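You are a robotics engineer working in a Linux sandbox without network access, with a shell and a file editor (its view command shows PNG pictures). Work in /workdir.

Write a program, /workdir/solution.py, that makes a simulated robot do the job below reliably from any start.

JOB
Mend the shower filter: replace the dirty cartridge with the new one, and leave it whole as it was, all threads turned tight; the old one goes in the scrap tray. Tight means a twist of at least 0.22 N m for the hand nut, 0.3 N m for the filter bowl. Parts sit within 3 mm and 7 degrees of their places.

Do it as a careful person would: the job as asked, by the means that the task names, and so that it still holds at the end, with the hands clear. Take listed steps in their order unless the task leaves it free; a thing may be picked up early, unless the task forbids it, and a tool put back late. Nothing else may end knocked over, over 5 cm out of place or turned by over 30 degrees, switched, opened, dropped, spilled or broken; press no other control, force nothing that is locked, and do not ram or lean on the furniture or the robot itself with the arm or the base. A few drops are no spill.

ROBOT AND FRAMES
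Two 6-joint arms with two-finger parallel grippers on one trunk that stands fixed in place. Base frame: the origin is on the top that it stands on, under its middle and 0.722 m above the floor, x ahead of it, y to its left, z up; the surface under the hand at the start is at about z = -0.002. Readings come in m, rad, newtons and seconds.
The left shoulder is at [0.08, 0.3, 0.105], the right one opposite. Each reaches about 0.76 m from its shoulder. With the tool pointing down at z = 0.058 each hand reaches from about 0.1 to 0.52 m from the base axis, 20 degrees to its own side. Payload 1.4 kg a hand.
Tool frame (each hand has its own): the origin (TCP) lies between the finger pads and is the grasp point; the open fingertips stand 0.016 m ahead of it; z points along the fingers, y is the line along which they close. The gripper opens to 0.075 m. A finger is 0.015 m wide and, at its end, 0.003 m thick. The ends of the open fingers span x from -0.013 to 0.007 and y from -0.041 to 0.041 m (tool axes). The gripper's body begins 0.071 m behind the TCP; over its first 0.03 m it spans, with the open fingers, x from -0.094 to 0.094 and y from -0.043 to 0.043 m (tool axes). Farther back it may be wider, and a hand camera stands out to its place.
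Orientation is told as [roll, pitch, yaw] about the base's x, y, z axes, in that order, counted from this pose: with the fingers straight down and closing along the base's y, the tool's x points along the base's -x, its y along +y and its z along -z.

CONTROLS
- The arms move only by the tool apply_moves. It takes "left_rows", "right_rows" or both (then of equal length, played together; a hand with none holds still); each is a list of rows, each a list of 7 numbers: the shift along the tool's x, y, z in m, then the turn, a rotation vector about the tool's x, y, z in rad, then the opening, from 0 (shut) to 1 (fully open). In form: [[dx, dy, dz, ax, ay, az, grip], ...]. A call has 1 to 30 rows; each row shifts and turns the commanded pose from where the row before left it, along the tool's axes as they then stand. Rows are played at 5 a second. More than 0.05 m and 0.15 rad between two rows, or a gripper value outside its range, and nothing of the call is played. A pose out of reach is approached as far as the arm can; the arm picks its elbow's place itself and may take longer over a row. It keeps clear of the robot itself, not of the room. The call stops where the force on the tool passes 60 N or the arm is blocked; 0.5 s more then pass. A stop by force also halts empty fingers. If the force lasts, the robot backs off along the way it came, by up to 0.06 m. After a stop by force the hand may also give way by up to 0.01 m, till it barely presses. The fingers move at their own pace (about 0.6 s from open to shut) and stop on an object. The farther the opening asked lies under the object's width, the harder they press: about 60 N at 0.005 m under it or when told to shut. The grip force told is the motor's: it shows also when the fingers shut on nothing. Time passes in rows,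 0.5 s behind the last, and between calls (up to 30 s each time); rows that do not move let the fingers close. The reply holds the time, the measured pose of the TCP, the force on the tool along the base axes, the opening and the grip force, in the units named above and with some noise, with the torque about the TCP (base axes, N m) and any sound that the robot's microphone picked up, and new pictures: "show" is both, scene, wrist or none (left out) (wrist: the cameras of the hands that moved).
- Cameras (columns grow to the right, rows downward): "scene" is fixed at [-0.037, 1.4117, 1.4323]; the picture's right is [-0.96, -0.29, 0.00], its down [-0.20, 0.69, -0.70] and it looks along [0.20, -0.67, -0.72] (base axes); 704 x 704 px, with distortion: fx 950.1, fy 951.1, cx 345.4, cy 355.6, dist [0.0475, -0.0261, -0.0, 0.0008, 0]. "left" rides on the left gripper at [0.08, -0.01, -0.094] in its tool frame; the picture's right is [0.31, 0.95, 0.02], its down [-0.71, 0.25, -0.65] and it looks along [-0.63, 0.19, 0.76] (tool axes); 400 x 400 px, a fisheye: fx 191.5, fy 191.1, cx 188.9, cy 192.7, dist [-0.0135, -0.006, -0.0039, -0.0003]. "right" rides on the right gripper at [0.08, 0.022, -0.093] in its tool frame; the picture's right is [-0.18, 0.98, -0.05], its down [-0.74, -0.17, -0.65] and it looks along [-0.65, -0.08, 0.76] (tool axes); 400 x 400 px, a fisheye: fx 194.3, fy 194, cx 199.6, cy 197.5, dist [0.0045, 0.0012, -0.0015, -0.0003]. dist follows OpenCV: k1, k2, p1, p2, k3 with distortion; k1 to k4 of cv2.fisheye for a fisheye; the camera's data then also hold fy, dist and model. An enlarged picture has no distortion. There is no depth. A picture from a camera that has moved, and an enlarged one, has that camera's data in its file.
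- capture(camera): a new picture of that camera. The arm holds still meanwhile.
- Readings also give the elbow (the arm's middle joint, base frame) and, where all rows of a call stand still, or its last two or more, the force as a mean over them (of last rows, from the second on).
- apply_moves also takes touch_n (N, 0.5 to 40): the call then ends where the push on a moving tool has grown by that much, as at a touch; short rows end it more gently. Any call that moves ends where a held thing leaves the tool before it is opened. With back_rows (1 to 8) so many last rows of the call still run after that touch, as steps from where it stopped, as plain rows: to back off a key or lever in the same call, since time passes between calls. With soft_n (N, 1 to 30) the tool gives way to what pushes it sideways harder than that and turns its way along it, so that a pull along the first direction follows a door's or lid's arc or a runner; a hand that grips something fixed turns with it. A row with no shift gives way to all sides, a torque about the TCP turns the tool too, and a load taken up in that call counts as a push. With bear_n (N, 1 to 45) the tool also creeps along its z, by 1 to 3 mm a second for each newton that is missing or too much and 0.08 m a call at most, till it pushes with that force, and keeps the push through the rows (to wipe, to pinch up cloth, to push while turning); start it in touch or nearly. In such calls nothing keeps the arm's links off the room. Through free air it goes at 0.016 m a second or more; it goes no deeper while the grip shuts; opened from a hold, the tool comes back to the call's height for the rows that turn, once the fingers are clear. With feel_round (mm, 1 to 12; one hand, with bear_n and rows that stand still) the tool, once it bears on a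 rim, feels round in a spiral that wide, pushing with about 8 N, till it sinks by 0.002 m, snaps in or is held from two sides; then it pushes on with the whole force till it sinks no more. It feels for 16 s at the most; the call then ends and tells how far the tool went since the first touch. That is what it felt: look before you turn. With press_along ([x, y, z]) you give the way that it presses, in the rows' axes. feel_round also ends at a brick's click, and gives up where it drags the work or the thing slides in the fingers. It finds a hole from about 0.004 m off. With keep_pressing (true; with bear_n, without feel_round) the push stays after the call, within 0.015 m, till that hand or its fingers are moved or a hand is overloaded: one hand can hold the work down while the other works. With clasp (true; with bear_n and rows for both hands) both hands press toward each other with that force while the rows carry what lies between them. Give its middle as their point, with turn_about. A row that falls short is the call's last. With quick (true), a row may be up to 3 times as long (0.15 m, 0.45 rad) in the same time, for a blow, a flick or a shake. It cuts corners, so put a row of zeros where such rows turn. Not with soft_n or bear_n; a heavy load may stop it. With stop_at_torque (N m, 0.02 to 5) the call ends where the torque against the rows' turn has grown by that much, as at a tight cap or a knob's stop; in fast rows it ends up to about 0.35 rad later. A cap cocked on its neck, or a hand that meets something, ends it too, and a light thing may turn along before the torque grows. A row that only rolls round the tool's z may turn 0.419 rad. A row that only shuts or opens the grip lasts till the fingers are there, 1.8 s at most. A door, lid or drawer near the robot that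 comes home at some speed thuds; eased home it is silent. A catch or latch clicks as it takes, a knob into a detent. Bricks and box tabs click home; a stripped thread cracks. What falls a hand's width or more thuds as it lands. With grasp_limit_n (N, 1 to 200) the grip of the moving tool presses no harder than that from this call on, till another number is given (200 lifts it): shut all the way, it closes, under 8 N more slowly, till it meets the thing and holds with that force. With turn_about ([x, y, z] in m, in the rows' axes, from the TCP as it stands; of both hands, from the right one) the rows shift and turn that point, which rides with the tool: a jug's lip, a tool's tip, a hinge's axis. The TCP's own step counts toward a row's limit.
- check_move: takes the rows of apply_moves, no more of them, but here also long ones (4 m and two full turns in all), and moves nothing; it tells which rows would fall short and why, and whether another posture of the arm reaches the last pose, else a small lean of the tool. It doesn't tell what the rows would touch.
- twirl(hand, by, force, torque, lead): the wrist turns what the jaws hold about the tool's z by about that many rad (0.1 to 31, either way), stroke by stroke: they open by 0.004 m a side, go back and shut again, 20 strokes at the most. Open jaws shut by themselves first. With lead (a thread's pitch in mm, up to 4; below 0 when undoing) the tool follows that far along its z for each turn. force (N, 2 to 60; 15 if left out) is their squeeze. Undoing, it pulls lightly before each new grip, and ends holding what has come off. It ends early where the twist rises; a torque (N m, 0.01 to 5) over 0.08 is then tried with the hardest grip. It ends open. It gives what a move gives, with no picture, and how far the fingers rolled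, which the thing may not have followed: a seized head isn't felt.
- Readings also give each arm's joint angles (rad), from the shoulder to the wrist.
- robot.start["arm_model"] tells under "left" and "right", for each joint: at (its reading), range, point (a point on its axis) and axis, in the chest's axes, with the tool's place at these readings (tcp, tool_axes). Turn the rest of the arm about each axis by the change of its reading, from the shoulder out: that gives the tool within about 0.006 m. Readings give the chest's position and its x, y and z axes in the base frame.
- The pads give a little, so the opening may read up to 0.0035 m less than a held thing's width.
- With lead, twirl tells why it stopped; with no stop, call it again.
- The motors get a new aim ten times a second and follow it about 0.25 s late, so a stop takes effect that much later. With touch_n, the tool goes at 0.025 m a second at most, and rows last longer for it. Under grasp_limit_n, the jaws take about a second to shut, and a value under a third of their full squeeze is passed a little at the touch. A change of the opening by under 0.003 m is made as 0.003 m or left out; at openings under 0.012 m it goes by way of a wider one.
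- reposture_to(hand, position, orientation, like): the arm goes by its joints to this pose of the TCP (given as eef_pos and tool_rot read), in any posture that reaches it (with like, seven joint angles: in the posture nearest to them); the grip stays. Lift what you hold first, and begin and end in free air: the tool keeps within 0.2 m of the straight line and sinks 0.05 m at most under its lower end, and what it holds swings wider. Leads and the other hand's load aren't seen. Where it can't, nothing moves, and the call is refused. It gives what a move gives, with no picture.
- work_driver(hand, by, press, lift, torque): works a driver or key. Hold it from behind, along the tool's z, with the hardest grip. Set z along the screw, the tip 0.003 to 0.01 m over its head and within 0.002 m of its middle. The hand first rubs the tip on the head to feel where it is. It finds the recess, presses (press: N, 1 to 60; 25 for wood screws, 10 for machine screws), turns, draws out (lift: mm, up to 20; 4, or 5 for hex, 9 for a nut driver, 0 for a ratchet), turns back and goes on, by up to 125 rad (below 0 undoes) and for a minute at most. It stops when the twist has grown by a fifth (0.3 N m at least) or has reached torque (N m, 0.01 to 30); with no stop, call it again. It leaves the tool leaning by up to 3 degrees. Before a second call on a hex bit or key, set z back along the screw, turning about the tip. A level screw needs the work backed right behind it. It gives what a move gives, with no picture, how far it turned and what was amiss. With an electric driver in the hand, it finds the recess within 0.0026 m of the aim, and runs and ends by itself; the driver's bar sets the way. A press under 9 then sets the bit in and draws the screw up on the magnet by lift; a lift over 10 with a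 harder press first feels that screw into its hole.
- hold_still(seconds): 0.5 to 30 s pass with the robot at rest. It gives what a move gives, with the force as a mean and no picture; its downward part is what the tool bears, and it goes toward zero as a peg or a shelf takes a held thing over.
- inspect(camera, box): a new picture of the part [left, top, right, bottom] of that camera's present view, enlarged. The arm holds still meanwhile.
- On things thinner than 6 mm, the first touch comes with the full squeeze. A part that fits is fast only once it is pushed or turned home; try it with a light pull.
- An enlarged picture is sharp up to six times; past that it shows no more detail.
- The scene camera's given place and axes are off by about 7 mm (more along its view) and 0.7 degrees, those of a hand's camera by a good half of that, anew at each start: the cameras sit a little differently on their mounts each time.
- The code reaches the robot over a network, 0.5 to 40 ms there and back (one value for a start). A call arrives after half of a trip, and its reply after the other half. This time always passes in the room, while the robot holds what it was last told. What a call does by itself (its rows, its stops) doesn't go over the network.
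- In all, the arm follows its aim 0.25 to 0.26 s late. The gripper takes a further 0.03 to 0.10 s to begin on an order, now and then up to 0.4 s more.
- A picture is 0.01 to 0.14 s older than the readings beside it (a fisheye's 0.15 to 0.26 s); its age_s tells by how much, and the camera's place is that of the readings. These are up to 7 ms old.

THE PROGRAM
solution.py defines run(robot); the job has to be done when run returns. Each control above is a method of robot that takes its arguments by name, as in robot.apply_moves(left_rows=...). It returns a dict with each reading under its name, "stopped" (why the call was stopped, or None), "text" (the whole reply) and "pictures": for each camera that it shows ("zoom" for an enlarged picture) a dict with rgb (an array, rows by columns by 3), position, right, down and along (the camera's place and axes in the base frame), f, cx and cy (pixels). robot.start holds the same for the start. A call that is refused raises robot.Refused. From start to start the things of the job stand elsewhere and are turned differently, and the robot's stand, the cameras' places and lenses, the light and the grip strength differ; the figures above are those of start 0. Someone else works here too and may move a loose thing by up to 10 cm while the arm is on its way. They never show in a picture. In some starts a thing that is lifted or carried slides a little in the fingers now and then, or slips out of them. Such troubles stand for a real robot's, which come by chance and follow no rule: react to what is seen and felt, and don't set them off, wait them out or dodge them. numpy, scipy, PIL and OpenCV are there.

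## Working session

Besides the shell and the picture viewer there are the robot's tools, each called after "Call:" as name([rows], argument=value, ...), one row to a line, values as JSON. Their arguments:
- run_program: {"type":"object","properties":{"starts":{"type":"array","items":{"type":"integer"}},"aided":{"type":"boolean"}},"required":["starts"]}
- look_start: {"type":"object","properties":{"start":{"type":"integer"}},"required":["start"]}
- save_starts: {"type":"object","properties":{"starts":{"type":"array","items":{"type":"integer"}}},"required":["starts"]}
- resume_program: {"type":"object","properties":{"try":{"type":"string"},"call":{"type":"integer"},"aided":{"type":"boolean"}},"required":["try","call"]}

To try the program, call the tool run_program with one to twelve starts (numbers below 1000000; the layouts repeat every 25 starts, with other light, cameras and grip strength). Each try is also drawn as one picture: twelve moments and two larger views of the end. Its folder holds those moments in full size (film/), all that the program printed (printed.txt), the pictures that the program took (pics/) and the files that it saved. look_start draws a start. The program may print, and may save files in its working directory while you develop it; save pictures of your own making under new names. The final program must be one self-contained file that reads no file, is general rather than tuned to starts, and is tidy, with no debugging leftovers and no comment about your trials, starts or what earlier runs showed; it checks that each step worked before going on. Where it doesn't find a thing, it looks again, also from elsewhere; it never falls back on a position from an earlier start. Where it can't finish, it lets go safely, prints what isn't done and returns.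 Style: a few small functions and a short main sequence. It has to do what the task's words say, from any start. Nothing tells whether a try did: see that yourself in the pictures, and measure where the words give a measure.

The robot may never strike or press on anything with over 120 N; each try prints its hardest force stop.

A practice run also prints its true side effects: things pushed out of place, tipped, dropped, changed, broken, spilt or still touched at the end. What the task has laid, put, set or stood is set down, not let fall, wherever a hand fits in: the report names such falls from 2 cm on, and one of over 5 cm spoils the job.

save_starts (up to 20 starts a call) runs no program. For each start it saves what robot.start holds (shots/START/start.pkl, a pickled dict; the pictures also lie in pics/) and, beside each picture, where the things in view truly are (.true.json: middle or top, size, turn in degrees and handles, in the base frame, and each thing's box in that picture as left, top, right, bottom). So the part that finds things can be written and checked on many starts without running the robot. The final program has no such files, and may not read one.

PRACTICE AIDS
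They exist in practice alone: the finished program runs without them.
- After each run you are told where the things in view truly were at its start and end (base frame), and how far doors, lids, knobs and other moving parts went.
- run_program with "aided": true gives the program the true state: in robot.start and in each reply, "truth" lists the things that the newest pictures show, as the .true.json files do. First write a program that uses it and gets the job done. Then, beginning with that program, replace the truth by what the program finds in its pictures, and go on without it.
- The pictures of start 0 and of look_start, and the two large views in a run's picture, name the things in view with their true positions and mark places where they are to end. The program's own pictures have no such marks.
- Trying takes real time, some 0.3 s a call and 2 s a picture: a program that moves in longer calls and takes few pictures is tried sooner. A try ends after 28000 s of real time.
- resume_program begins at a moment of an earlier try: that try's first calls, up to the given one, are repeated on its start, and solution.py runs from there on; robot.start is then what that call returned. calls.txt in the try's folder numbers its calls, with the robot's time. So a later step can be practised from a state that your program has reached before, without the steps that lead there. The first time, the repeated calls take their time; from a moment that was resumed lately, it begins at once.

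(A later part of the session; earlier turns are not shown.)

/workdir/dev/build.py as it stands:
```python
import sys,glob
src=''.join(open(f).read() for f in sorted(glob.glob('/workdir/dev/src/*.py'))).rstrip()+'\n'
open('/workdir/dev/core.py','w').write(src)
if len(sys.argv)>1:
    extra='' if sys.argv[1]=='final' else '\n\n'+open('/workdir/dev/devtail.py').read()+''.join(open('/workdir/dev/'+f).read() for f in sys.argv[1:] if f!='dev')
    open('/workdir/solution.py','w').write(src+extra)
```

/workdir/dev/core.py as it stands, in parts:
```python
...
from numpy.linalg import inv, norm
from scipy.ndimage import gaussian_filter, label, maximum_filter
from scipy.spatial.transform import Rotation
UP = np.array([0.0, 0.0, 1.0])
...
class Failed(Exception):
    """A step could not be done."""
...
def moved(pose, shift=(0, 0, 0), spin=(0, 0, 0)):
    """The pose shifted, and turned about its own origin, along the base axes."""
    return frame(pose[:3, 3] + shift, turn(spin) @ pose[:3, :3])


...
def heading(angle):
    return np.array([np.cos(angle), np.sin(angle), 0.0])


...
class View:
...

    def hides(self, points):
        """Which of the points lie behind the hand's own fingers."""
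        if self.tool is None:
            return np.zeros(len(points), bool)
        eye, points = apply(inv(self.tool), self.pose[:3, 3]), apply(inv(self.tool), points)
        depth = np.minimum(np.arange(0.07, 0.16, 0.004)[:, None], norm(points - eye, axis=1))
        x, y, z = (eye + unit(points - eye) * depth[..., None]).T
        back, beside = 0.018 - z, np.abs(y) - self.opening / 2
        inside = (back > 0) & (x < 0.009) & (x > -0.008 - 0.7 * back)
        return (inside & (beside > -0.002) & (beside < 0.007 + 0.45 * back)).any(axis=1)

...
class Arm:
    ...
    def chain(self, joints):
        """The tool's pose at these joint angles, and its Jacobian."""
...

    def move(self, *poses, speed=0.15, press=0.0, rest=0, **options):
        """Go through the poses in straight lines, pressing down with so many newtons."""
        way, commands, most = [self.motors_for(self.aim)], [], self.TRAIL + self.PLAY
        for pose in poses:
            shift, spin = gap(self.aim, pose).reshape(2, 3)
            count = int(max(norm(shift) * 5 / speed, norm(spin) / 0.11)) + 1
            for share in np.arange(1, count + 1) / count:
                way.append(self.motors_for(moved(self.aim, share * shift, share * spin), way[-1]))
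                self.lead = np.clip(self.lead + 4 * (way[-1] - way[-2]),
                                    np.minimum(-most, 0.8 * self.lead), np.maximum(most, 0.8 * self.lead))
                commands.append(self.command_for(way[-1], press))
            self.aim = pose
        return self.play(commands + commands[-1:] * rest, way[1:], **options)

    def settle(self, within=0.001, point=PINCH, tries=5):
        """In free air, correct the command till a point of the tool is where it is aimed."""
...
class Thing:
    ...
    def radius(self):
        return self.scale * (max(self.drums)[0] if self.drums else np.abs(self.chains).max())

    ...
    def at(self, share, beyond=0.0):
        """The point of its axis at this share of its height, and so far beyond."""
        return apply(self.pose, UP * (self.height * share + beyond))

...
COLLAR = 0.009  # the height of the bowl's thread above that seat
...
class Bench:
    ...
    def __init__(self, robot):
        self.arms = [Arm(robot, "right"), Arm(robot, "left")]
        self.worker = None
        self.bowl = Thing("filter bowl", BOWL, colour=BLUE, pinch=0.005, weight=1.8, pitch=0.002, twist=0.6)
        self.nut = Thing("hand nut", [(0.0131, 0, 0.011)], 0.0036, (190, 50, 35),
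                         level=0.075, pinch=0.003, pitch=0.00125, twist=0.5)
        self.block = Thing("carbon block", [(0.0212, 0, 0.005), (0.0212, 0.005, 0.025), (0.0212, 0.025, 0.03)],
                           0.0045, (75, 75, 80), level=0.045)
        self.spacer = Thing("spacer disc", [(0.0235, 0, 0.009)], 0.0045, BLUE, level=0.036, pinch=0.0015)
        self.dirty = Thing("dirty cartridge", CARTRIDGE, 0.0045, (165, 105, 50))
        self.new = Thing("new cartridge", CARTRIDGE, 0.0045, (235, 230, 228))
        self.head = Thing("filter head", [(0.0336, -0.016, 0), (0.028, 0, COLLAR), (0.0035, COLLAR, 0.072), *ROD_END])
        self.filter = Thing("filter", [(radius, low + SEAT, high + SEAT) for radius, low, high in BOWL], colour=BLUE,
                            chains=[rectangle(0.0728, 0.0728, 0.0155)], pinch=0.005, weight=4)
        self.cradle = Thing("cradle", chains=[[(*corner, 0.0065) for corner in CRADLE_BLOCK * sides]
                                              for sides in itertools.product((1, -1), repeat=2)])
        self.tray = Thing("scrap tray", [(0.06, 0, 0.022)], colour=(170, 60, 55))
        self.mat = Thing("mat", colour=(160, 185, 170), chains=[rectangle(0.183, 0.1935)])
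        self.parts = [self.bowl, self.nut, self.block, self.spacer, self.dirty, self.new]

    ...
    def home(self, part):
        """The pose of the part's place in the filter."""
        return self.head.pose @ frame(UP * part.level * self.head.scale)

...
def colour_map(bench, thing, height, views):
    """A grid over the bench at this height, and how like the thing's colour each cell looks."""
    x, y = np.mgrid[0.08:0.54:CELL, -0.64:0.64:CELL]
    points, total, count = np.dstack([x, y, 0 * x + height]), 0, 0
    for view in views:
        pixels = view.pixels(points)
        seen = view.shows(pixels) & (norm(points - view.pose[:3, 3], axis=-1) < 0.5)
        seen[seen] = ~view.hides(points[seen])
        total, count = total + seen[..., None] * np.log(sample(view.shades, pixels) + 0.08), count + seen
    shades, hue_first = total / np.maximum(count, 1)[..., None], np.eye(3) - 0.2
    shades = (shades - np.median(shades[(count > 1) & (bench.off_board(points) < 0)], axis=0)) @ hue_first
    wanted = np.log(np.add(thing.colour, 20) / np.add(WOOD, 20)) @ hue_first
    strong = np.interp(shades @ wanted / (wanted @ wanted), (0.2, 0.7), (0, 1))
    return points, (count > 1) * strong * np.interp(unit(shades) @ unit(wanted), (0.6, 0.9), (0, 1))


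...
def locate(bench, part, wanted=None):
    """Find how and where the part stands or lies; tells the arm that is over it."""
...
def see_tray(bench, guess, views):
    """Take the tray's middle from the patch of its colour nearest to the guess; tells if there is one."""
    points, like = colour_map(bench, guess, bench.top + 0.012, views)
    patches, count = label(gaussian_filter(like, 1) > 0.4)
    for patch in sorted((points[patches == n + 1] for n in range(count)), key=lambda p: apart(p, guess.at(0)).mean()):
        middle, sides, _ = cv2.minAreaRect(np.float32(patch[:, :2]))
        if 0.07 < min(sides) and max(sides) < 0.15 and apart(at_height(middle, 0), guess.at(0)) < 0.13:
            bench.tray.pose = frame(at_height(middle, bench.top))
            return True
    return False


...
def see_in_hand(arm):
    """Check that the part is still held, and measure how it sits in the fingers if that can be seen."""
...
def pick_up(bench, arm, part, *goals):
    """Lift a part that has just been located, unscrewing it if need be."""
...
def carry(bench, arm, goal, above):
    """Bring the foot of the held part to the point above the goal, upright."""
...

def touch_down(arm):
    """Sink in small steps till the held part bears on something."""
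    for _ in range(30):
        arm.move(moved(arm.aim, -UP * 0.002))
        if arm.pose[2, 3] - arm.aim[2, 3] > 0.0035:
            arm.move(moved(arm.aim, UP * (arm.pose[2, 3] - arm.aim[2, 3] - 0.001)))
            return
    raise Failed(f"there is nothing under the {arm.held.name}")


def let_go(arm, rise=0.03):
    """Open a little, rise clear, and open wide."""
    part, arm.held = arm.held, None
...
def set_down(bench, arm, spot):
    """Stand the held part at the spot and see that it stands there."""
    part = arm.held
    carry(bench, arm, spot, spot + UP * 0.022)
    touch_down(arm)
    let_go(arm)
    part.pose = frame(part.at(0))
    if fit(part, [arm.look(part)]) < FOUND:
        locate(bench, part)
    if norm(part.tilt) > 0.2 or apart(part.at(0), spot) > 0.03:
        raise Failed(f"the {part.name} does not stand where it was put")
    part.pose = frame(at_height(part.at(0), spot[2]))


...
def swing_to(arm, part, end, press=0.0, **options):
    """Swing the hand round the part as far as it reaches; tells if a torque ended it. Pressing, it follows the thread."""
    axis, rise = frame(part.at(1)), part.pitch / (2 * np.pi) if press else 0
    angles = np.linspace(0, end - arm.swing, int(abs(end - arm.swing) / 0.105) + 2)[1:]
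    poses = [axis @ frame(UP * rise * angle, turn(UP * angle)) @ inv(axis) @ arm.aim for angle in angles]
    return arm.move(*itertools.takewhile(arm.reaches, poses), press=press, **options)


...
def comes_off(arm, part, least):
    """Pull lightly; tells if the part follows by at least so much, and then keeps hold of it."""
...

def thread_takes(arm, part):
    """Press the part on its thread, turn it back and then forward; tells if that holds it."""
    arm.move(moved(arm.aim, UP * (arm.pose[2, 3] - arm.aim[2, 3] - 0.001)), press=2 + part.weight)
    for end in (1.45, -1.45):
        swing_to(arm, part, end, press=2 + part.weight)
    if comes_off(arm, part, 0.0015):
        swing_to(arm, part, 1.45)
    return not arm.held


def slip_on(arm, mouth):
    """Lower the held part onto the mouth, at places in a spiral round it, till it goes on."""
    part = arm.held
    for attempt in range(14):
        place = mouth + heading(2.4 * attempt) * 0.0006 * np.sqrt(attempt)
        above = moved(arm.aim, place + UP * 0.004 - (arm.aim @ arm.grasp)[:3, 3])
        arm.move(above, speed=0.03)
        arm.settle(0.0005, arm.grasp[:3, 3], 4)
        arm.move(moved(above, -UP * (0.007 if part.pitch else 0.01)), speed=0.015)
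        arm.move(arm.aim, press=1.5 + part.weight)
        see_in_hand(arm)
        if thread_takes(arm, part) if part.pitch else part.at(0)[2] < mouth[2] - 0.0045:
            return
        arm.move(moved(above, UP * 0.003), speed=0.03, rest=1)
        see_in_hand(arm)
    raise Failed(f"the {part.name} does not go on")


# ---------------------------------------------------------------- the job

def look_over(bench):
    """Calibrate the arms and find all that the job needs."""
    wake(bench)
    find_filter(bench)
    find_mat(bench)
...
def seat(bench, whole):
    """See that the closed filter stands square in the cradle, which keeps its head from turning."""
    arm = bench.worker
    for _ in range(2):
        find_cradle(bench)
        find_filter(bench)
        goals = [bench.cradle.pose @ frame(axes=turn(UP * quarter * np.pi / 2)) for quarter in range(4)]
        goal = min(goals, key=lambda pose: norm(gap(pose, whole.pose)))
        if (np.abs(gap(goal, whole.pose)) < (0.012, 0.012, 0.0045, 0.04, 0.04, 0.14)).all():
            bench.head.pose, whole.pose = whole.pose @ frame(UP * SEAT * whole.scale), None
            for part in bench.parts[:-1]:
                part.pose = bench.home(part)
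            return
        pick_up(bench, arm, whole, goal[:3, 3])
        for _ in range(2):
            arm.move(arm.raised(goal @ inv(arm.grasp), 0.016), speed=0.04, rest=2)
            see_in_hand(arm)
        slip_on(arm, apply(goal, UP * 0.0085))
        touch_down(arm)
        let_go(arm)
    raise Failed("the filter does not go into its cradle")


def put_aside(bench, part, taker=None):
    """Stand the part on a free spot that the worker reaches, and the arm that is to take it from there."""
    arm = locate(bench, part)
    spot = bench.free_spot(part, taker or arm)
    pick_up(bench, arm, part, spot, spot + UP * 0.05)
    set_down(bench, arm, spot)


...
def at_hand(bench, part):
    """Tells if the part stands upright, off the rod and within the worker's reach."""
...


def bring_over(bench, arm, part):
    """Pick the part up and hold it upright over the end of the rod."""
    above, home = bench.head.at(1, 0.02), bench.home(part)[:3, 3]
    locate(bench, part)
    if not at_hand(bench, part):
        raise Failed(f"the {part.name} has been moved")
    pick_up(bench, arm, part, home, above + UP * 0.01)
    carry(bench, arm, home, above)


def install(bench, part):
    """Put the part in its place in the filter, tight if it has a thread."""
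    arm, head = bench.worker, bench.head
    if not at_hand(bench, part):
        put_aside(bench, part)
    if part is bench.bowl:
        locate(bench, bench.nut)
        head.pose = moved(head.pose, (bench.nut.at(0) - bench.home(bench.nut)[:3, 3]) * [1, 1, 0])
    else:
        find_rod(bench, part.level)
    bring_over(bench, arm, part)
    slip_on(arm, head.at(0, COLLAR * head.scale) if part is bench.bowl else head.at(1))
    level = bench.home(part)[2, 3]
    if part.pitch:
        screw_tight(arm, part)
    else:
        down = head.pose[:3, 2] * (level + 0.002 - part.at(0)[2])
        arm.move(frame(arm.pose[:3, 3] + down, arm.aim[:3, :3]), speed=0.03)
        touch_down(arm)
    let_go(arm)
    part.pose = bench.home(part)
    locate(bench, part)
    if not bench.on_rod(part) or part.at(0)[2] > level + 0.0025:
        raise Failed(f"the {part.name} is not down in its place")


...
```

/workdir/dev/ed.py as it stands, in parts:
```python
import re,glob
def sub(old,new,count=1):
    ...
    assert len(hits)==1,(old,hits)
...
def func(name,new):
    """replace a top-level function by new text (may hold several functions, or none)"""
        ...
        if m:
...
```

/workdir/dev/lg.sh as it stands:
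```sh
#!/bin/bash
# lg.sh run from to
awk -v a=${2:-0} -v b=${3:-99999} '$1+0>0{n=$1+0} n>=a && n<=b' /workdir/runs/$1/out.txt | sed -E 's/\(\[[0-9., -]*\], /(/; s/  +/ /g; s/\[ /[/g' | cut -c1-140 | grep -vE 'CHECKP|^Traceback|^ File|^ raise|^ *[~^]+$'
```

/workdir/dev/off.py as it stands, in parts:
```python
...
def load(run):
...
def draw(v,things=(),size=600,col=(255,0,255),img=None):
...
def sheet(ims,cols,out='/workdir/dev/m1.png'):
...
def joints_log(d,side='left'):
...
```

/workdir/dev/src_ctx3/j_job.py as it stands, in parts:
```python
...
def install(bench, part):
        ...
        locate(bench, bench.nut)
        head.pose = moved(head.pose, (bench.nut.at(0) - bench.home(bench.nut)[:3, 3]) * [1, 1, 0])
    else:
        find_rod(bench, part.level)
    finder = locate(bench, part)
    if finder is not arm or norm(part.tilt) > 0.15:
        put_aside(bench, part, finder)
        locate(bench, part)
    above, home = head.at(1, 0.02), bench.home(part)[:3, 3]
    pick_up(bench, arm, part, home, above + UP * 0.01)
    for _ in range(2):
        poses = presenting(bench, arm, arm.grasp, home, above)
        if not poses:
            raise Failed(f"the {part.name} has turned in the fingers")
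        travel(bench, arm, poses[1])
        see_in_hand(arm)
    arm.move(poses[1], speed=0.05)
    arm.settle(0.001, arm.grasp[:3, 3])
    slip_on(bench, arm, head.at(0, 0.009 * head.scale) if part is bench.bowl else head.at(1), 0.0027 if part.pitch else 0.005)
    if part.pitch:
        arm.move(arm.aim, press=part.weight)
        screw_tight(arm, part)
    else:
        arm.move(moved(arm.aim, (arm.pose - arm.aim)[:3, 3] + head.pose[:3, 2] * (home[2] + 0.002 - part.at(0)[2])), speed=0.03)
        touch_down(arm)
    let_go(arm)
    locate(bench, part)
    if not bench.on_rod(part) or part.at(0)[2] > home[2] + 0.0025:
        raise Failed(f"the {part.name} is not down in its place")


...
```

```bash
cd /workdir/dev; grep -n "> install hand nut" ../runs/020_start116/out.txt; ./lg.sh 020_start116 $(grep -m1 "> install hand nut" ../runs/020_start116/out.txt | cut -d' ' -f1) | head -60
```

```text
237:864 t1206 > install hand nut
267:917 t1286 > install hand nut
321:1062 t1491 > install hand nut
329:1071 t1504 > install hand nut
864 fit best1 carbon block 0.68 at [312.8 32. 95.3] d [0. -0.4 -1.1] tilt [0. 1.5] s0.991 err [-4.2 -0. -0.7] 0
864 t1206 > install hand nut
873 fit best1 rod 0.54 at [313.2 32.3 115.1] d [0.1 -0.1 0.1] tilt [-0.3 1. ] s0.983
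873 t1220 > locate hand nut
882 fit best1 hand nut 0.54 at [276.3 167.6 13.6] d [0. 0.5 1.1] tilt [-0.1 0.9] s0.985 err [-5.7 -0.4 1.6] 0
882 fit best19 hand nut 0.54 at [276.3 167.6 13.6] d [-0. 0. 0.1] tilt [-0.2 1.4] s0.985 err [-5.7 -0.4 1.6] 0
882 fit best19 hand nut 0.54 at [276.3 167.6 13.6] d [-0. 0. 0.] tilt [0. 1.8] s0.986 err [-5.7 -0.4 1.6] 0
882 fit best19 hand nut 0.54 at [276.3 167.6 13.6] d [0. -0. 0.] tilt [-0.2 1.4] s0.985 err [-5.7 -0.4 1.6] 0
882 t1235 > pick_up left hand nut [0.313 0.032 0.111] [0.314 0.032 0.149]
885 fit pick_up hand nut 0.65 at [276. 167.3 13.6] d [-0.3 -0.3 -0. ] tilt [-0.2 1.4] s0.985 err [-6. -0.7 1.6] 0
887 < shut_on left hand nut 26.6 z 13.8 lag [1.9 0.2 2.2 6.2] w 24.6 Tz 0.01 (-101.0, 0)
889 fit see_in_hand hand nut 0.63 at [275.3 166.5 45. ] d [-0.8 -0.4 -0.4] tilt [-0.1 1.6] s0.985 err [-5.7 -0.5 2. ] 0
892 fit see_in_hand hand nut 0.65 at [313.2 32.6 145.1] d [-0.2 -0.1 0.1] tilt [-0.8 0.8] s0.985 err [-2.8 0.6 1.1] 1
895 fit see_in_hand hand nut 0.62 at [313.4 32.7 145.3] d [-0.1 -0. 0.1] tilt [-0.7 0.7] s0.985 err [-3.6 0.7 1.3] 1
896 t1256 > slip_on left [0.313 0.032 0.119]
903 slip_on sw0.00 z 125.4 lag [0.1 0.5 -3.6 -0.5] w 24.6 Tz 0.0 (-101.0, 0) foot [0. -0.7 0.6]
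904 fit see_in_hand hand nut 0.66 at [313.3 31.8 125.1] d [0. -0. 0.1] tilt [-0.8 0.6] s0.985 err [-3.7 0.8 0.1] 1
905 thread_takes sw0.00 z 125.5 lag [0. 0.4 -1.1 -0.8] w 24.6 Tz 0.01 (-101.0, 0)
906 swing_to sw1.45 z 122.8 lag [7.2 6. 1.8 39.6] w 23.0 Tz -0.26 (-99.0, 0)
907 swing_to sw-1.40 z 123.1 lag [-18.1 -16.4 0.9 -29. ] w 23.0 Tz 0.1 (-101.0, 1)
909 comes_off sw-1.40 z 123.4 lag [-18. -16.4 5.5 -22.5] w 23.0 Tz 0.08 (-101.0, 1)
910 < comes_off left hand nut 0.0 False z 123.5 lag [-18.3 -15.9 0.5 -22.1] w 23.0 Tz 0.06 (-101.0, 1)
910 < thread_takes left hand nut True z 123.5 lag [-18.3 -15.9 0.5 -22.1] w 23.0 Tz 0.06 (-101.0, 1)
910 t1275 > screw_tight left hand nut
914 fit take_hold hand nut 0.16 at [317.3 34.2 122.1] d [-1.6 -0.9 -0.9] tilt [4.5 -3.1] s0.985 err [-0.7 4.2 1.1] 0
Trying again, as the hand nut has left its thread.
<run_path>.Failed: the hand nut has left its thread
914 t1283 > recover
917 t1286 > install hand nut
917 t1286 > put_aside hand nut
917 t1286 > locate hand nut
926 fit best1 hand nut 0.55 at [314.9 30.4 121.1] d [-2.4 -3.9 -1. ] tilt [2.8 -0.9] s0.987 err [-3.1 0.4 0.1] 0
926 t1298 > pick_up left hand nut [0.277 0.167 0.007] [0.277 0.167 0.057]
930 fit take_hold hand nut 0.56 at [314.9 30.5 121.3] d [0. 0.1 0.1] tilt [2.7 -0.9] s0.987 err [-3.1 0.5 0.3] 0
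935 < shut_on left hand nut 200 z 123.2 lag [-0.1 0.5 0.5 2.4] w 23.4 Tz 0.03 (-101.0, 0)
936 swing_to sw1.45 z 123.2 lag [0.9 -0.5 1. 8.7] w 23.0 Tz -0.04 (-101.0, 0)
941 fit take_hold hand nut 0.55 at [314.5 30.9 121.4] d [-0.4 0.4 0.2] tilt [2.7 -0.8] s0.987 err [-2.5 0.9 -0.6] 0
946 < shut_on left hand nut 40 z 123.8 lag [-0.8 0.3 0.1 0.9] w 24.3 Tz -0.01 (-101.0, 0)
947 swing_to sw1.45 z 124.1 lag [1.3 0.4 0.3 5.5] w 24.3 Tz -0.06 (-101.0, 0)
952 fit take_hold hand nut 0.51 at [314.7 30.6 121.6] d [0.2 -0.3 0.1] tilt [2.7 -0.8] s0.987 err [-2.3 0.6 -0.4] 0
956 < shut_on left hand nut 40 z 123.6 lag [-0.2 0.6 0.4 3.4] w 25.0 Tz 0.03 (-101.0, 0)
957 swing_to sw1.45 z 123.5 lag [0.6 -0.3 1.1 7.1] w 25.0 Tz 0.01 (-101.0, 0)
962 fit take_hold hand nut 0.56 at [314.7 30.6 121.4] d [-0. 0. -0.2] tilt [2.6 -0.7] s0.987 err [-2.3 -0.4 -0.6] 0
964 < shut_on left hand nut 40 z 122.8 lag [0.7 0.9 1. 4.7] w 24.3 Tz 0.02 (-101.0, 0)
965 swing_to sw1.45 z 122.8 lag [0. -0.8 1.6 10.6] w 24.0 Tz -0.03 (-101.0, 0)
970 fit take_hold hand nut 0.50 at [314.4 30.7 121.4] d [-0.2 0.1 -0. ] tilt [2.6 -0.6] s0.987 err [-2.6 0.7 -0.6] 0
975 < shut_on left hand nut 40 z 124.9 lag [0.1 0.8 -1.1 1.9] w 23.7 Tz 0.02 (-101.0, 0)
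976 swing_to sw1.45 z 125.1 lag [0.4 -0.5 -0.8 7.5] w 23.7 Tz -0.04 (-101.0, 0)
978 comes_off sw1.45 z 130.7 lag [0.2 -0.7 -0.1 5.2] w 23.7 Tz -0.01 (-101.0, 0)
978 < comes_off left hand nut 0.0 True z 130.7 lag [0.2 -0.7 -0.1 5.2] w 23.7 Tz -0.01 (-101.0, 0)
981 fit see_in_hand hand nut 0.54 at [313.9 31.8 144.2] d [-0. 0.4 0.3] tilt [-0.6 -0.1] s0.987 err [-2.1 -0.2 -0.8] 2
981 t1393 > set_down left [0.277 0.167 0.007]
984 fit see_in_hand hand nut 0.61 at [277.6 167. 140.6] d [-0.2 0. 0.3] tilt [-0.7 -0.2] s0.987 err [-2.4 -0. 0.6] 2
987 fit see_in_hand hand nut 0.60 at [275.8 167.7 79.3] d [-0.2 -0. 0.2] tilt [-0.5 0.2] s0.987 err [-4.2 -0.3 0.3] 1
1002 < touch_down left z 16.1 lag [0.8 -0.8 -1.6 -8.1] w 23.7 Tz 0.02 (-101.0, 0)
1007 fit set_down hand nut 0.67 at [275.4 168.2 12.8] d [-0.4 0.2 -0.3] tilt [-0. 0.3] s0.987 err [-5.6 -0.8 0.8] 0
1016 fit best1 rod 0.55 at [314.3 30.1 114.4] d [1.1 -2.2 -0.6] tilt [-0.3 1. ] s0.983
1016 t1428 > locate hand nut
1025 fit best1 hand nut 0.58 at [274.7 168.5 13. ] d [-0.7 0.4 0.5] tilt [0.5 0.6] s0.988 err [-6.3 -0.5 1. ] 0
1025 t1444 > pick_up left hand nut [0.314 0.03 0.111] [0.315 0.03 0.148]
```

```bash
cd /workdir/dev; cat > x2.py <<'EOF'
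from off import *
d,vs=load(sys.argv[1]); a,b=int(sys.argv[2]),int(sys.argv[3]); side=sys.argv[4] if len(sys.argv)>4 else 'left'
L=joints_log(d,side)
for i in range(a,b):
    if i in L:
        x=L[i]; print(i,len(x['k'].get(side+'_rows',[])),'lead',((x['q']-x['m'])*1e3).round(0),'cmd',(x['cmd'][:3,3]*1e3).round(1),'read',(x['pose'][:3,3]*1e3).round(1),x['o'][side+'_ft_force'],x['o'][side+'_ft_torque'])
EOF
python3 x2.py 020_start116 903 914; ./lg.sh 020_start105 $(grep -m1 "> install hand nut" ../runs/020_start105/out.txt | cut -d' ' -f1) | grep -A14 "> slip_on" | head -16;  ./lg.sh 020_start116 1030 1062 | grep -A14 "> slip_on"
```

```text
903 1 lead [-4.  8. 15. -6. -3. -6.] cmd [314.1  30.7 135.1] read [314.2  28.9 141.7] [0.7, 0.1, 4.9] [0.02, -0.02, 0.0]
905 1 lead [ -4.  17. -13.  18.  -3.  -6.] cmd [314.4  30.5 139. ] read [314.3  29.  141.8] [-1.9, 0.7, -0.1] [0.01, -0.01, 0.01]
906 14 lead [-18.  -3.  11.  15.  35.  30.] cmd [313.3  31.3 136.3] read [307.7  19.3 138.9] [1.6, -3.7, 4.8] [0.1, 0.09, -0.26]
907 28 lead [  31.   -4.    8.   10. -100.   -5.] cmd [297.5  16.3 136.7] read [321.7  30.8 140.8] [5.7, 0.6, 1.9] [-0.13, -0.16, 0.1]
908 1 lead [ 31. -12.  -1.  10. -94.  -1.] cmd [299.3  15.5 142.1] read [322.   30.8 141.1] [5.5, 1.3, 0.8] [0.08, -0.06, 0.08]
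909 2 lead [ 31.   1. -41.  29. -93.   1.] cmd [301.7  12.2 147.9] read [321.8  31.  141.1] [1.9, 5.4, -5.3] [0.04, -0.13, 0.08]
910 1 lead [ 30. -12.   1.  -4. -94.  -0.] cmd [301.2  12.8 141.8] read [321.9  30.4 141.2] [5.7, 1.0, -0.4] [0.09, -0.07, 0.06]
911 1 lead [  4. -13.   4.  -6.  -9.   2.] cmd [301.2  12.8 141.8] read [303.6  14.8 138.2] [1.6, -2.1, -0.1] [0.07, -0.05, -0.04]
913 29 lead [ -3. -17.  11.   2.   8.   8.] cmd [341.9  43.7 141. ] read [342.6  39.8 137.9] [3.7, -4.1, 3.2] [-0.08, 0.05, -0.03]
910 t1314 > slip_on left [0.362 0.167 0.13 ]
917 slip_on sw-0.00 z 138.5 lag [-0.9 -1.2 -3.4 -4.6] w 25.8 Tz 0.0 (-101.0, 0) foot [1.1 1.2 0.5]
918 fit see_in_hand hand nut 0.66 at [362.8 168.3 136.6] d [-0.1 0.1 0.1] tilt [-0.2 -0.4] s1.032 err [2.8 -2.7 1.6] 1
919 thread_takes sw-0.00 z 137.8 lag [-0.1 -0.3 -0.4 -3.2] w 25.8 Tz -0.04 (-101.0, 0)
920 swing_to sw1.45 z 136.5 lag [0.7 2.5 1.3 63.6] w 26.2 Tz -0.6 (-100.0, 0)
921 swing_to sw-1.44 z 135.9 lag [-2. -4.1 1.2 -13.9] w 25.8 Tz 0.05 (-101.0, 0)
923 comes_off sw-1.44 z 136.2 lag [-1.7 -3.8 5.3 -8.6] w 25.8 Tz 0.06 (-101.0, 0)
924 < comes_off left hand nut 0.0 False z 135.9 lag [-2. -3.7 1.3 -8.6] w 25.8 Tz 0.04 (-101.0, 0)
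924 < thread_takes left hand nut True z 135.9 lag [-2. -3.7 1.3 -8.6] w 25.8 Tz 0.04 (-101.0, 0)
924 t1333 > screw_tight left hand nut
928 fit take_hold hand nut 0.63 at [363.5 164.7 133.2] d [0.1 -1.2 -1. ] tilt [0.8 0.7] s1.032 err [3.5 -3.3 0.2] 0
933 < shut_on left hand nut 12 z 135.0 lag [-0.3 -0.1 0.8 1.4] w 25.1 Tz 0.03 (-101.0, 0)
934 swing_to sw-1.45 z 133.9 lag [0.4 0.1 1.4 -8.7] w 25.1 Tz 0.06 (-101.0, 0)
939 fit take_hold hand nut 0.61 at [363.2 164.8 132.5] d [-0.3 0. -0.7] tilt [0.7 0.7] s1.032 err [3.2 -3.2 0.5] 0
944 < shut_on left hand nut 12 z 135.4 lag [-0.5 -0.2 -0.2 -1.4] w 26.2 Tz 0.01 (-101.0, 0)
--
1042 t1462 > slip_on left [0.314 0.03 0.118]
1048 slip_on sw0.00 z 124.8 lag [0.5 -0.7 -1.3 -0.4] w 23.4 Tz 0.01 (-101.0, 0) foot [-0.4 0.6 -1.7]
1049 fit see_in_hand hand nut 0.64 at [313.9 30.7 122. ] d [-0.1 -0.1 -0.1] tilt [0.2 0.5] s0.988 err [-4.1 0.7 0. ] 0
1050 thread_takes sw0.00 z 124.8 lag [0.5 -0.7 -1. -0.4] w 23.4 Tz -0.04 (-101.0, 0)
1051 swing_to sw1.45 z 125.1 lag [-7.3 -5.4 -0.9 17.7] w 21.4 Tz -0.29 (-99.0, 0)
1052 swing_to sw-1.50 z 125.1 lag [20.2 20.4 -1.4 15.9] w 18.6 Tz 0.1 (-99.0, 0)
1054 comes_off sw-1.50 z 125.9 lag [19.1 20.1 5. 23. ] w 18.6 Tz 0.02 (-100.0, 1)
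1055 < comes_off left hand nut 0.0 False z 125.8 lag [20. 19.6 -2. 28. ] w 18.6 Tz 0.02 (-100.0, 0)
1055 < thread_takes left hand nut True z 125.8 lag [20. 19.6 -2. 28. ] w 18.6 Tz 0.02 (-100.0, 0)
1055 t1480 > screw_tight left hand nut
1059 fit take_hold hand nut 0.16 at [308.7 23.9 122.1] d [0.8 0.9 -1. ] tilt [-3.1 4.2] s0.988 err [-8.3 -7.1 1.1] 0
Trying again, as the hand nut has left its thread.
<run_path>.Failed: the hand nut has left its thread
1059 t1488 > recover
1062 t1491 > install hand nut
```

```bash
cd /workdir/dev; ./lg.sh 020_start105 1104 1420 | grep -vE "see_in_hand|best19|shut_on" | cut -c1-125 | head -64
```

```text
1116 t1680 > slip_on left [0.362 0.166 0.055]
1123 slip_on sw0.00 z 164.4 lag [-1. 0.3 -0.1 0. ] w 33.1 Tz -0.04 (-102.0, 1) foot [2. -0.8 -2.8]
1125 thread_takes sw0.00 z 164.2 lag [-0.9 0.3 -0.8 -0.5] w 33.1 Tz 0.03 (-102.0, 1)
1126 swing_to sw1.25 z 163.7 lag [6.6 5.4 -0.2 26.1] w 28.1 Tz -0.22 (-100.0, 0)
1127 swing_to sw-1.30 z 166.3 lag [-9.1 -13.4 -3.8 -39.5] w 26.6 Tz 0.11 (-101.0, 5)
 STOP call 1129 stopped in row 3 (left hand): the held thing left the tool; the commanded pose is now the measured one
Trying again, as the left arm was stopped in row 3 (left hand): the held thing left the tool; the commanded pose is now the m
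<run_path>.Failed: the left arm was stopped in row 3 (left hand): the held thing left the tool; the commanded pose is now the
1129 t1702 > recover
1132 t1705 > install filter bowl
1132 t1705 > put_aside filter bowl
1132 t1705 > locate filter bowl
1141 fit best1 filter bowl 0.50 at [363.4 164.6 109.3] d [1.1 -1. 5.1] tilt [-0.5 0.5] s1.024 err [2.4 -3.4 0.3] 0
1141 t1722 > pick_up left filter bowl [0.471 0.424 0.011] [0.471 0.424 0.061]
1145 fit take_hold filter bowl 0.56 at [363.2 164.6 109.1] d [-0.1 -0. -0.2] tilt [-0.4 0.5] s1.024 err [2.2 -3.4 0.1] 0
1148 swing_to sw0.85 z 161.3 lag [0.8 -0. 1.8 17.5] w 33.4 Tz -0.09 (-101.0, 0)
1153 fit take_hold filter bowl 0.50 at [363.4 165.1 109.4] d [0.2 0.4 0.4] tilt [-0.3 0.7] s1.024 err [3.4 -3.9 0.4] 0
1156 swing_to sw0.85 z 163.5 lag [0.8 -1.2 0. 9.8] w 33.1 Tz -0.04 (-101.0, 0)
1161 fit take_hold filter bowl 0.50 at [363.5 165.3 109.7] d [0. 0.3 0.3] tilt [-0.4 0.7] s1.024 err [2.5 -3.7 -0.3] 0
1164 swing_to sw0.85 z 164.1 lag [1.2 -0.2 -0.4 9.9] w 33.1 Tz -0.1 (-101.0, 0)
1169 fit take_hold filter bowl 0.48 at [363.6 165.5 109.9] d [0.1 0.1 0.2] tilt [-0.3 0.7] s1.024 err [2.6 -3.5 -0.1] 0
1173 swing_to sw0.85 z 161.8 lag [1.2 -0.6 2.1 6.6] w 33.4 Tz -0.04 (-101.0, 0)
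1178 fit take_hold filter bowl 0.52 at [363.5 165.4 109.6] d [-0.1 -0.1 -0.3] tilt [-0.3 0.7] s1.024 err [2.5 -3.6 -0.4] 0
1182 swing_to sw1.15 z 163.6 lag [2.5 0. 0.3 7.2] w 33.1 Tz -0.05 (-101.0, 0)
1184 comes_off sw1.15 z 168.3 lag [1.5 0.5 0.9 4.4] w 33.1 Tz -0.02 (-101.0, 0)
1184 < comes_off left filter bowl 0.0 True z 168.3 lag [1.5 0.5 0.9 4.4] w 33.1 Tz -0.02 (-101.0, 0)
1187 t1793 > set_down left [0.471 0.424 0.011]
1199 < touch_down left z 148.0 lag [-1.3 -0.8 -2.8 -0.3] w 33.1 Tz -0.03 (-101.0, 0)
1204 fit set_down filter bowl 0.21 at [471.5 424.4 93.1] d [-2. -1.1 -1.6] tilt [-0.3 -0.3] s1.024 err [3.5 -3.6 23.1] 0
1204 t1809 > locate filter bowl
1213 fit best1 filter bowl 0.26 at [468.7 421.3 90. ] d [-2.7 -3.1 -3.1] tilt [0.4 -0.3] s1.024 err [0.7 -6.7 20. ] 0
1213 t1823 > locate hand nut
1222 fit best1 hand nut 0.57 at [363.2 165.2 127.5] d [0.8 -0.4 -0.5] tilt [-0.1 1.1] s1.034 err [3.2 -3.8 1.5] 0
1222 t1848 > locate filter bowl
1231 fit best1 filter bowl 0.55 at [472.1 422.7 66.9] d [0.2 0.2 -2.5] tilt [-0.1 0.6] s1.027 err [4.1 -5.3 -3.1] 0
1231 t1864 > pick_up left filter bowl [0.363 0.165 0.046] [0.363 0.165 0.16 ]
1234 fit pick_up filter bowl 0.58 at [472.6 422.9 67.1] d [0.5 0.2 0.2] tilt [-0. 0.4] s1.026 err [4.6 -5.1 -2.9] 0
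1251 t1896 > slip_on left [0.363 0.165 0.055]
1257 slip_on sw0.00 z 164.0 lag [-0.9 0.6 0.7 -1.2] w 33.1 Tz 0.0 (-101.0, 0) foot [1.3 -0.7 -3.6]
1259 thread_takes sw0.00 z 163.8 lag [-0.8 0.6 -0.8 -1.3] w 33.1 Tz -0.03 (-101.0, 0)
1260 swing_to sw1.24 z 163.7 lag [8.2 6. -0.5 27.7] w 29.6 Tz -0.21 (-100.0, 0)
1261 swing_to sw-1.28 z 167.0 lag [-9.6 -9.4 -4.6 -34.9] w 28.5 Tz 0.13 (-101.0, 8)
1263 comes_off sw-1.28 z 167.8 lag [-9.3 -9.5 4.9 -17.9] w 28.5 Tz 0.06 (-101.0, 8)
1264 < comes_off left filter bowl 0.0 False z 167.8 lag [-7.7 -9.9 -5.5 -18.2] w 28.5 Tz 0.08 (-101.0, 8)
1264 < thread_takes left filter bowl True z 167.8 lag [-7.7 -9.9 -5.5 -18.2] w 28.5 Tz 0.08 (-101.0, 8)
1264 t1917 > screw_tight left filter bowl
1268 fit take_hold filter bowl 0.25 at [360.9 162.1 112.9] d [-1.5 1.4 -0.7] tilt [2.9 -2. ] s1.026 err [2.9 -7.9 3.9] 1
Trying again, as the filter bowl has left its thread.
<run_path>.Failed: the filter bowl has left its thread
1268 t1923 > recover
1271 t1926 > install filter bowl
1271 t1926 > put_aside filter bowl
1271 t1926 > locate filter bowl
1280 fit best1 filter bowl 0.52 at [361.8 166.4 109.3] d [0.9 4.3 -3.6] tilt [-0.4 0.7] s1.025 err [2.8 -3.6 0.3] 0
1280 t1938 > pick_up left filter bowl [0.471 0.424 0.011] [0.471 0.424 0.061]
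1284 fit take_hold filter bowl 0.56 at [361.7 166.1 109.4] d [-0.1 -0.3 0.1] tilt [-0.4 0.5] s1.025 err [2.7 -3.9 0.4] 0
1287 swing_to sw0.85 z 163.7 lag [0.5 -0.6 -0.2 12.5] w 33.1 Tz -0.12 (-101.0, 0)
1292 fit take_hold filter bowl 0.45 at [362.2 166.7 109.7] d [0.5 0.6 0.3] tilt [-0.4 0.6] s1.025 err [3.2 -3.3 0.7] 0
1296 swing_to sw0.85 z 163.6 lag [0.9 -0.3 0.2 9.7] w 33.1 Tz -0.04 (-101.0, 0)
1301 fit take_hold filter bowl 0.47 at [362.2 166.4 109.9] d [0. -0.3 0.2] tilt [-0.3 0.7] s1.025 err [2.2 -3.6 -0.1] 0
1304 swing_to sw0.85 z 162.3 lag [0.2 -0.6 1.7 3.4] w 33.1 Tz -0.02 (-101.0, 0)
1309 fit take_hold filter bowl 0.48 at [362.7 166.5 109.6] d [0.4 0.1 -0.2] tilt [-0.3 0.8] s1.025 err [2.7 -3.5 -0.4] 0
1313 swing_to sw0.85 z 163.0 lag [1.1 -1.2 0.7 10.5] w 33.4 Tz -0.09 (-101.0, 0)
1318 fit take_hold filter bowl 0.49 at [362.4 166.8 109.7] d [-0.3 0.3 0. ] tilt [-0.2 0.7] s1.025 err [3.4 -3.2 -0.3] 0
```

```bash
cd /workdir/dev; ./lg.sh 020_start105 $(grep -m1 "> scrap" ../runs/020_start105/out.txt | cut -d' ' -f1) | grep -A22 -m1 "> set_down" | cut -c1-125; grep -h "touch_down" ../runs/020_start1{05,16}/out.txt | awk '{print $1,$4,$6,$8,$9,$10,$11,$12}' | tr '\n' ';'
```

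```text
539 t823 > set_down left [0.423 -0.017 0.015]
542 fit see_in_hand dirty cartridge 0.62 at [423.5 -15.4 91.7] d [0.5 -0.7 0.5] tilt [0.3 0.5] s1.018 err [-0.5 -3.4 0.7] 1
545 fit see_in_hand dirty cartridge 0.63 at [423.8 -15.6 89.6] d [0.3 -0.2 -0.2] tilt [0.1 0.4] s1.018 err [-0.2 -3.6 0.6] 1
554 < touch_down left z 62.2 lag [0.6 -1.4 -3.5 2.4] w 39.9 Tz 0.02 (-101.0, 0)
559 fit set_down dirty cartridge 0.18 at [422.6 -15.4 54.6] d [-0.1 -0.1 -0.1] tilt [0. 0.] s1.018 err [7.6 0.6 12.6] 38
559 t839 > locate dirty cartridge
571 fit best1 dirty cartridge 0.15 at [422.7 -17.8 56.5] d [0.1 -2.3 1.9] tilt [-0. 0.8] s1.018 err [7.7 -1.8 14.5] 38
571 fit best19 dirty cartridge 0.21 at [411.9 -16.9 54.1] d [-10.8 0.8 -2.5] tilt [-25. 5.7] s1.018 err [-3.1 -0.9 12.1] 38
571 fit best19 dirty cartridge 0.40 at [410.9 -21.1 41.6] d [-1. -4.2 -12.4] tilt [-3.7 -24.7] s1.018 err [-4.1 -5.1 -0.4] 38
571 fit best19 dirty cartridge 0.70 at [414.5 -19.2 42.6] d [3.6 2. 0.9] tilt [2.1 -36.1] s1.018 err [-0.5 -3.2 0.6] 38
Trying again, as the dirty cartridge does not stand where it was put.
<run_path>.Failed: the dirty cartridge does not stand where it was put
571 t869 > recover
571 t869 > scrap dirty cartridge
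571 t869 > locate dirty cartridge right
580 fit best1 dirty cartridge 0.72 at [414.7 -19. 42.8] d [0.2 0.1 0.2] tilt [2.3 -37.4] s1.020 err [-0.3 -3. 0.8] 38
580 t889 > pick_up right dirty cartridge [0.423 -0.017 0.011] [0.423 -0.017 0.061]
583 fit pick_up dirty cartridge 0.72 at [414.4 -19.1 42.3] d [-0.3 -0.1 -0.4] tilt [2.3 -37.5] s1.020 err [-0.6 -3.1 0.3] 38
588 < shut_on right dirty cartridge 26.6 z 49.1 lag [-0.1 1.1 1. 2.4] w 40.3 Tz -0.02 (-101.0, 0)
590 fit see_in_hand dirty cartridge 0.74 at [414.1 -18.9 68.5] d [-0. 0.1 -0.7] tilt [1.8 -37.1] s1.020 err [0.1 -2.9 0.5] 37
590 t903 > find_tray
599 < see_tray scrap tray True
599 t917 > set_down right [0.402 -0.003 0.015]
256 left 145.2 [-1.5 1.2 -2.6 2.8] w;414 left 19.0 [ 1.8 -0.1 -1.2 -4.3];462 left 33.9 [ 0. 0.7 -1.3 -1.5];509 left 19.9 [ 0.9 -0.4 -1.4 1.6];554 left 62.2 [ 0.6 -1.4 -3.5 2.4];623 right 46.3 [ 1.6 -0.4 -3.5 0.7];677 left 46.2 [-0.8 1.6 -1.5 -1. ];737 left 72.5 [-0.9 0.2 -1.6 -1.8] w;799 left 88.3 [-0.2 0.5 -1.4 0.3] w;860 left 114.7 [-0.1 0.3 -3.7 0.2] w;1199 left 148.0 [-1.3 -0.8 -2.8 -0.3] w;1343 left 138.8 [-1.3 0.8 -1.4 3.4] w;246 left 110.3 [ 0.3 0.2 -1.5 -0.1];429 left 16.5 [ 0.3 0.3 -1.6 -8.;476 left 23.1 [-0.3 0.1 -1.7 -1.2] w;522 left 15.3 [-0.4 -0.4 -1.8 1.3] w;570 left 30.8 [-0.6 -0. -1.5 -4.1] w;627 right 35.8 [-1.8 -1.2 -1.3 -3.6] w;682 right 32.6 [ 2.2 -1.1 -2.4 -2.2];733 left 64.8 [-0.9 0.7 -1.5 -3.9] w;791 left 79.1 [ 0.3 0.6 -1.5 -0.3];851 left 99.2 [-0.1 -0.4 -1.4 -5.1] w;1002 left 16.1 [ 0.8 -0.8 -1.6 -8.1];
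```

```bash
cd /workdir/dev; cat > x3.py <<'EOF'
from off import *
import core
class U(pickle.Unpickler):
    def persistent_load(s,p): return None if p=='robot' else getattr(core,p)
def cp(p): return U(open(glob.glob('/workdir/runs/'+p+'.cp')[0],'rb')).load()[0]
if __name__=='__main__':
    d,vs=load('020_start105'); b=cp('020_start105/scrap_dirty'); ims=[]
    for lo,hi in ((528,540),(590,600)):
        V=[v for v in vs if lo<=v.n<=hi and v.fisheye]
        pts,like=colour_map(b,b.tray,b.top+.012,V)
        ims+=[draw(v,[b.tray],330) for v in V]+[cv2.resize(np.uint8(np.dstack([like[50:115,125:190]]*3)*255),(330,330),interpolation=0)]
    print(b.tray.at(0)); sheet(ims,4)
EOF
python3 x3.py
```

```text
[ 0.4025 -0.0028  0.0111]
```

View /workdir/dev/m1.png

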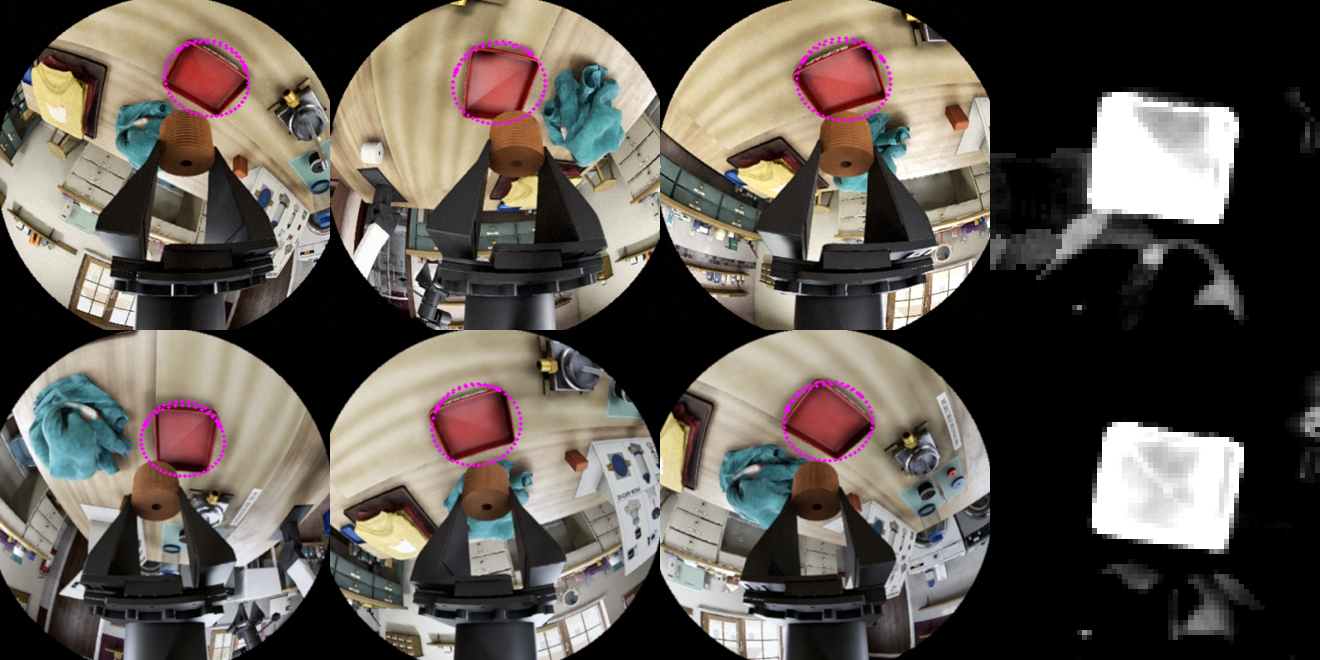

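```bash
cd /workdir/dev; cat > p7.py <<'EOF'
from ed import *
sub('''    def hides(self, points):
        """Which of the points lie behind the hand's own fingers."""''','''    def hides(self, points, load=0.0):
        """Which of the points lie behind the hand's own fingers, or behind a load of that radius."""''')
sub('''        inside = (back > 0) & (x < 0.009) & (x > -0.008 - 0.7 * back)
        return (inside & (beside > -0.002) & (beside < 0.007 + 0.45 * back)).any(axis=1)''',
'''        finger = (back > 0) & (x < 0.009) & (x > -0.008 - 0.7 * back)
        finger &= (beside > -0.002) & (beside < 0.007 + 0.45 * back)
        return (finger | (norm([x, y, back], axis=0) < load)).any(axis=1)''')
sub("~view.hides(points[seen])","~view.hides(points[seen], 0.032)")
sub("from scipy.ndimage import gaussian_filter, label, maximum_filter","from scipy.ndimage import binary_fill_holes, binary_opening, gaussian_filter, label, maximum_filter")
sub("label(gaussian_filter(like, 1) > 0.4)","label(binary_opening(binary_fill_holes(gaussian_filter(like, 1) > 0.4), iterations=3))")
sub("pinch=0.005, weight=4)","pinch=0.005, weight=9)")
sub("""        pick_up(bench, arm, whole, goal[:3, 3])
""","""        pick_up(bench, arm, whole, goal[:3, 3])
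        whole.weight += arm.excess_load()
""")
sub('''    def move(self, *poses''','''    def excess_load(self):
        """The newtons that are not allowed for, as told by how far the arm hangs below its aim."""
        return (self.aim[2, 3] - self.pose[2, 3]) / (self.chain(self.motors)[1][2] ** 2 / self.STIFFNESS).sum()

    def move(self, *poses''')
func("touch_down",'''
def touch_down(arm):
    """Sink in small steps till the held part bears on something and the hand follows no more."""
    heights = [np.inf] * 3
    for _ in range(30):
        arm.move(moved(arm.aim, -UP * 0.002))
        heights.append(arm.pose[2, 3])
        if heights[-4] - heights[-1] < 0.0015:
            arm.move(moved(arm.aim, UP * 0.005))
            return
    raise Failed(f"there is nothing under the {arm.held.name}")
''')
func("thread_takes",'''
def thread_takes(arm, part):
    """Press the part on its thread and give it a first turn; tells if that holds it."""
    arm.move(moved(arm.aim, UP * (arm.pose[2, 3] - arm.aim[2, 3] - 0.001)), press=2 + part.weight)
    swing_to(arm, part, -1.45, press=2 + part.weight)
    return not comes_off(arm, part, 0.0015)
''')
func("slip_on",'''
def slip_on(arm, mouth):
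    """Lower the held part onto the mouth, at places in a spiral round it, till it goes on."""
    part = arm.held

    def foot_at(point):
        return moved(arm.aim, point - (arm.aim @ arm.grasp)[:3, 3])

    for attempt in range(14):
        place = mouth + heading(2.4 * attempt) * 0.0006 * np.sqrt(attempt)
        arm.move(foot_at(place + UP * 0.005), speed=0.03)
        if part.pitch:
            swing_to(arm, part, 0.6 + 0.06 * attempt)
            arm.move(foot_at(place + UP * 0.004), speed=0.03)
        arm.settle(0.0005, arm.grasp[:3, 3], 4)
        arm.move(foot_at(place - UP * (0.003 if part.pitch else 0.006)), speed=0.015)
        arm.move(arm.aim, press=1.5 + min(part.weight, 2))
        see_in_hand(arm)
        if thread_takes(arm, part) if part.pitch else part.at(0)[2] < mouth[2] - 0.0045:
            return
        arm.move(foot_at(place + UP * 0.008), speed=0.03, rest=1)
        see_in_hand(arm)
    raise Failed(f"the {part.name} does not go on")
''')
func("bring_over","")
sub("""    if not at_hand(bench, part):
        put_aside(bench, part)
    if part is bench.bowl:""","""    locate(bench, part)
    if not at_hand(bench, part):
        put_aside(bench, part)
        locate(bench, part)
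    if part is bench.bowl:""")
sub("""    bring_over(bench, arm, part)
    slip_on(arm, head.at(0, COLLAR * head.scale) if part is bench.bowl else head.at(1))
    level = bench.home(part)[2, 3]
""","""    above, home = head.at(1, 0.02), bench.home(part)[:3, 3]
    pick_up(bench, arm, part, home, above + UP * 0.01)
    carry(bench, arm, home, above)
    slip_on(arm, head.at(0, COLLAR * head.scale) if part is bench.bowl else head.at(1))
""")
sub("(level + 0.002 - part.at(0)[2])","(home[2] + 0.004 - part.at(0)[2])")
sub("> level + 0.0025","> home[2] + 0.0025")
EOF
python3 p7.py; python3 build.py; cat > x4.py <<'EOF'
from x3 import *
import re
for r in ['019_start100','019_start114','020_start105','020_start109','020_start112','020_start116']:
    d,vs=load(r); b=cp(r+'/seat_filter'); out=[]
    for n in map(int,re.findall(r'^(\d+) +< see_tray',open(f'/workdir/runs/{r}/out.txt').read(),re.M)):
        V=[v for v in vs if v.n<=n][-3:]; ok=see_tray(b,replace(b.tray),V); out.append((n,V[0].side[0],ok,((b.tray.at(0)-d['extra']['T']['scrap tray']['centre'])[:2]*1e3).round()))
    print(r,*out)
EOF
python3 x4.py | sed 's/array//g'
```

```text
(no output)
```

```bash
cd /workdir/dev; python3 x4.py; echo rc $?; cat x4.py | head -3; sed -n 1,200p src/j_job.py | grep -n "def install" -A28
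```

```text
rc 137
from x3 import *
import re
for r in ['019_start100','019_start114','020_start105','020_start109','020_start112','020_start116']:
62:def install(bench, part):
63-    """Put the part in its place in the filter, tight if it has a thread."""
64-    arm, head = bench.worker, bench.head
65-    locate(bench, part)
66-    if not at_hand(bench, part):
67-        put_aside(bench, part)
68-        locate(bench, part)
69-    if part is bench.bowl:
70-        locate(bench, bench.nut)
71-        head.pose = moved(head.pose, (bench.nut.at(0) - bench.home(bench.nut)[:3, 3]) * [1, 1, 0])
72-    else:
73-        find_rod(bench, part.level)
74-    above, home = head.at(1, 0.02), bench.home(part)[:3, 3]
75-    pick_up(bench, arm, part, home, above + UP * 0.01)
76-    carry(bench, arm, home, above)
77-    slip_on(arm, head.at(0, COLLAR * head.scale) if part is bench.bowl else head.at(1))
78-    if part.pitch:
79-        screw_tight(arm, part)
80-    else:
81-        down = head.pose[:3, 2] * (home[2] + 0.004 - part.at(0)[2])
82-        arm.move(frame(arm.pose[:3, 3] + down, arm.aim[:3, :3]), speed=0.03)
83-        touch_down(arm)
84-    let_go(arm)
85-    part.pose = bench.home(part)
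86-    locate(bench, part)
87-    if not bench.on_rod(part) or part.at(0)[2] > home[2] + 0.0025:
88-        raise Failed(f"the {part.name} is not down in its place")
89-
90-bash:  5618 Killed                     python3 x4.py
```

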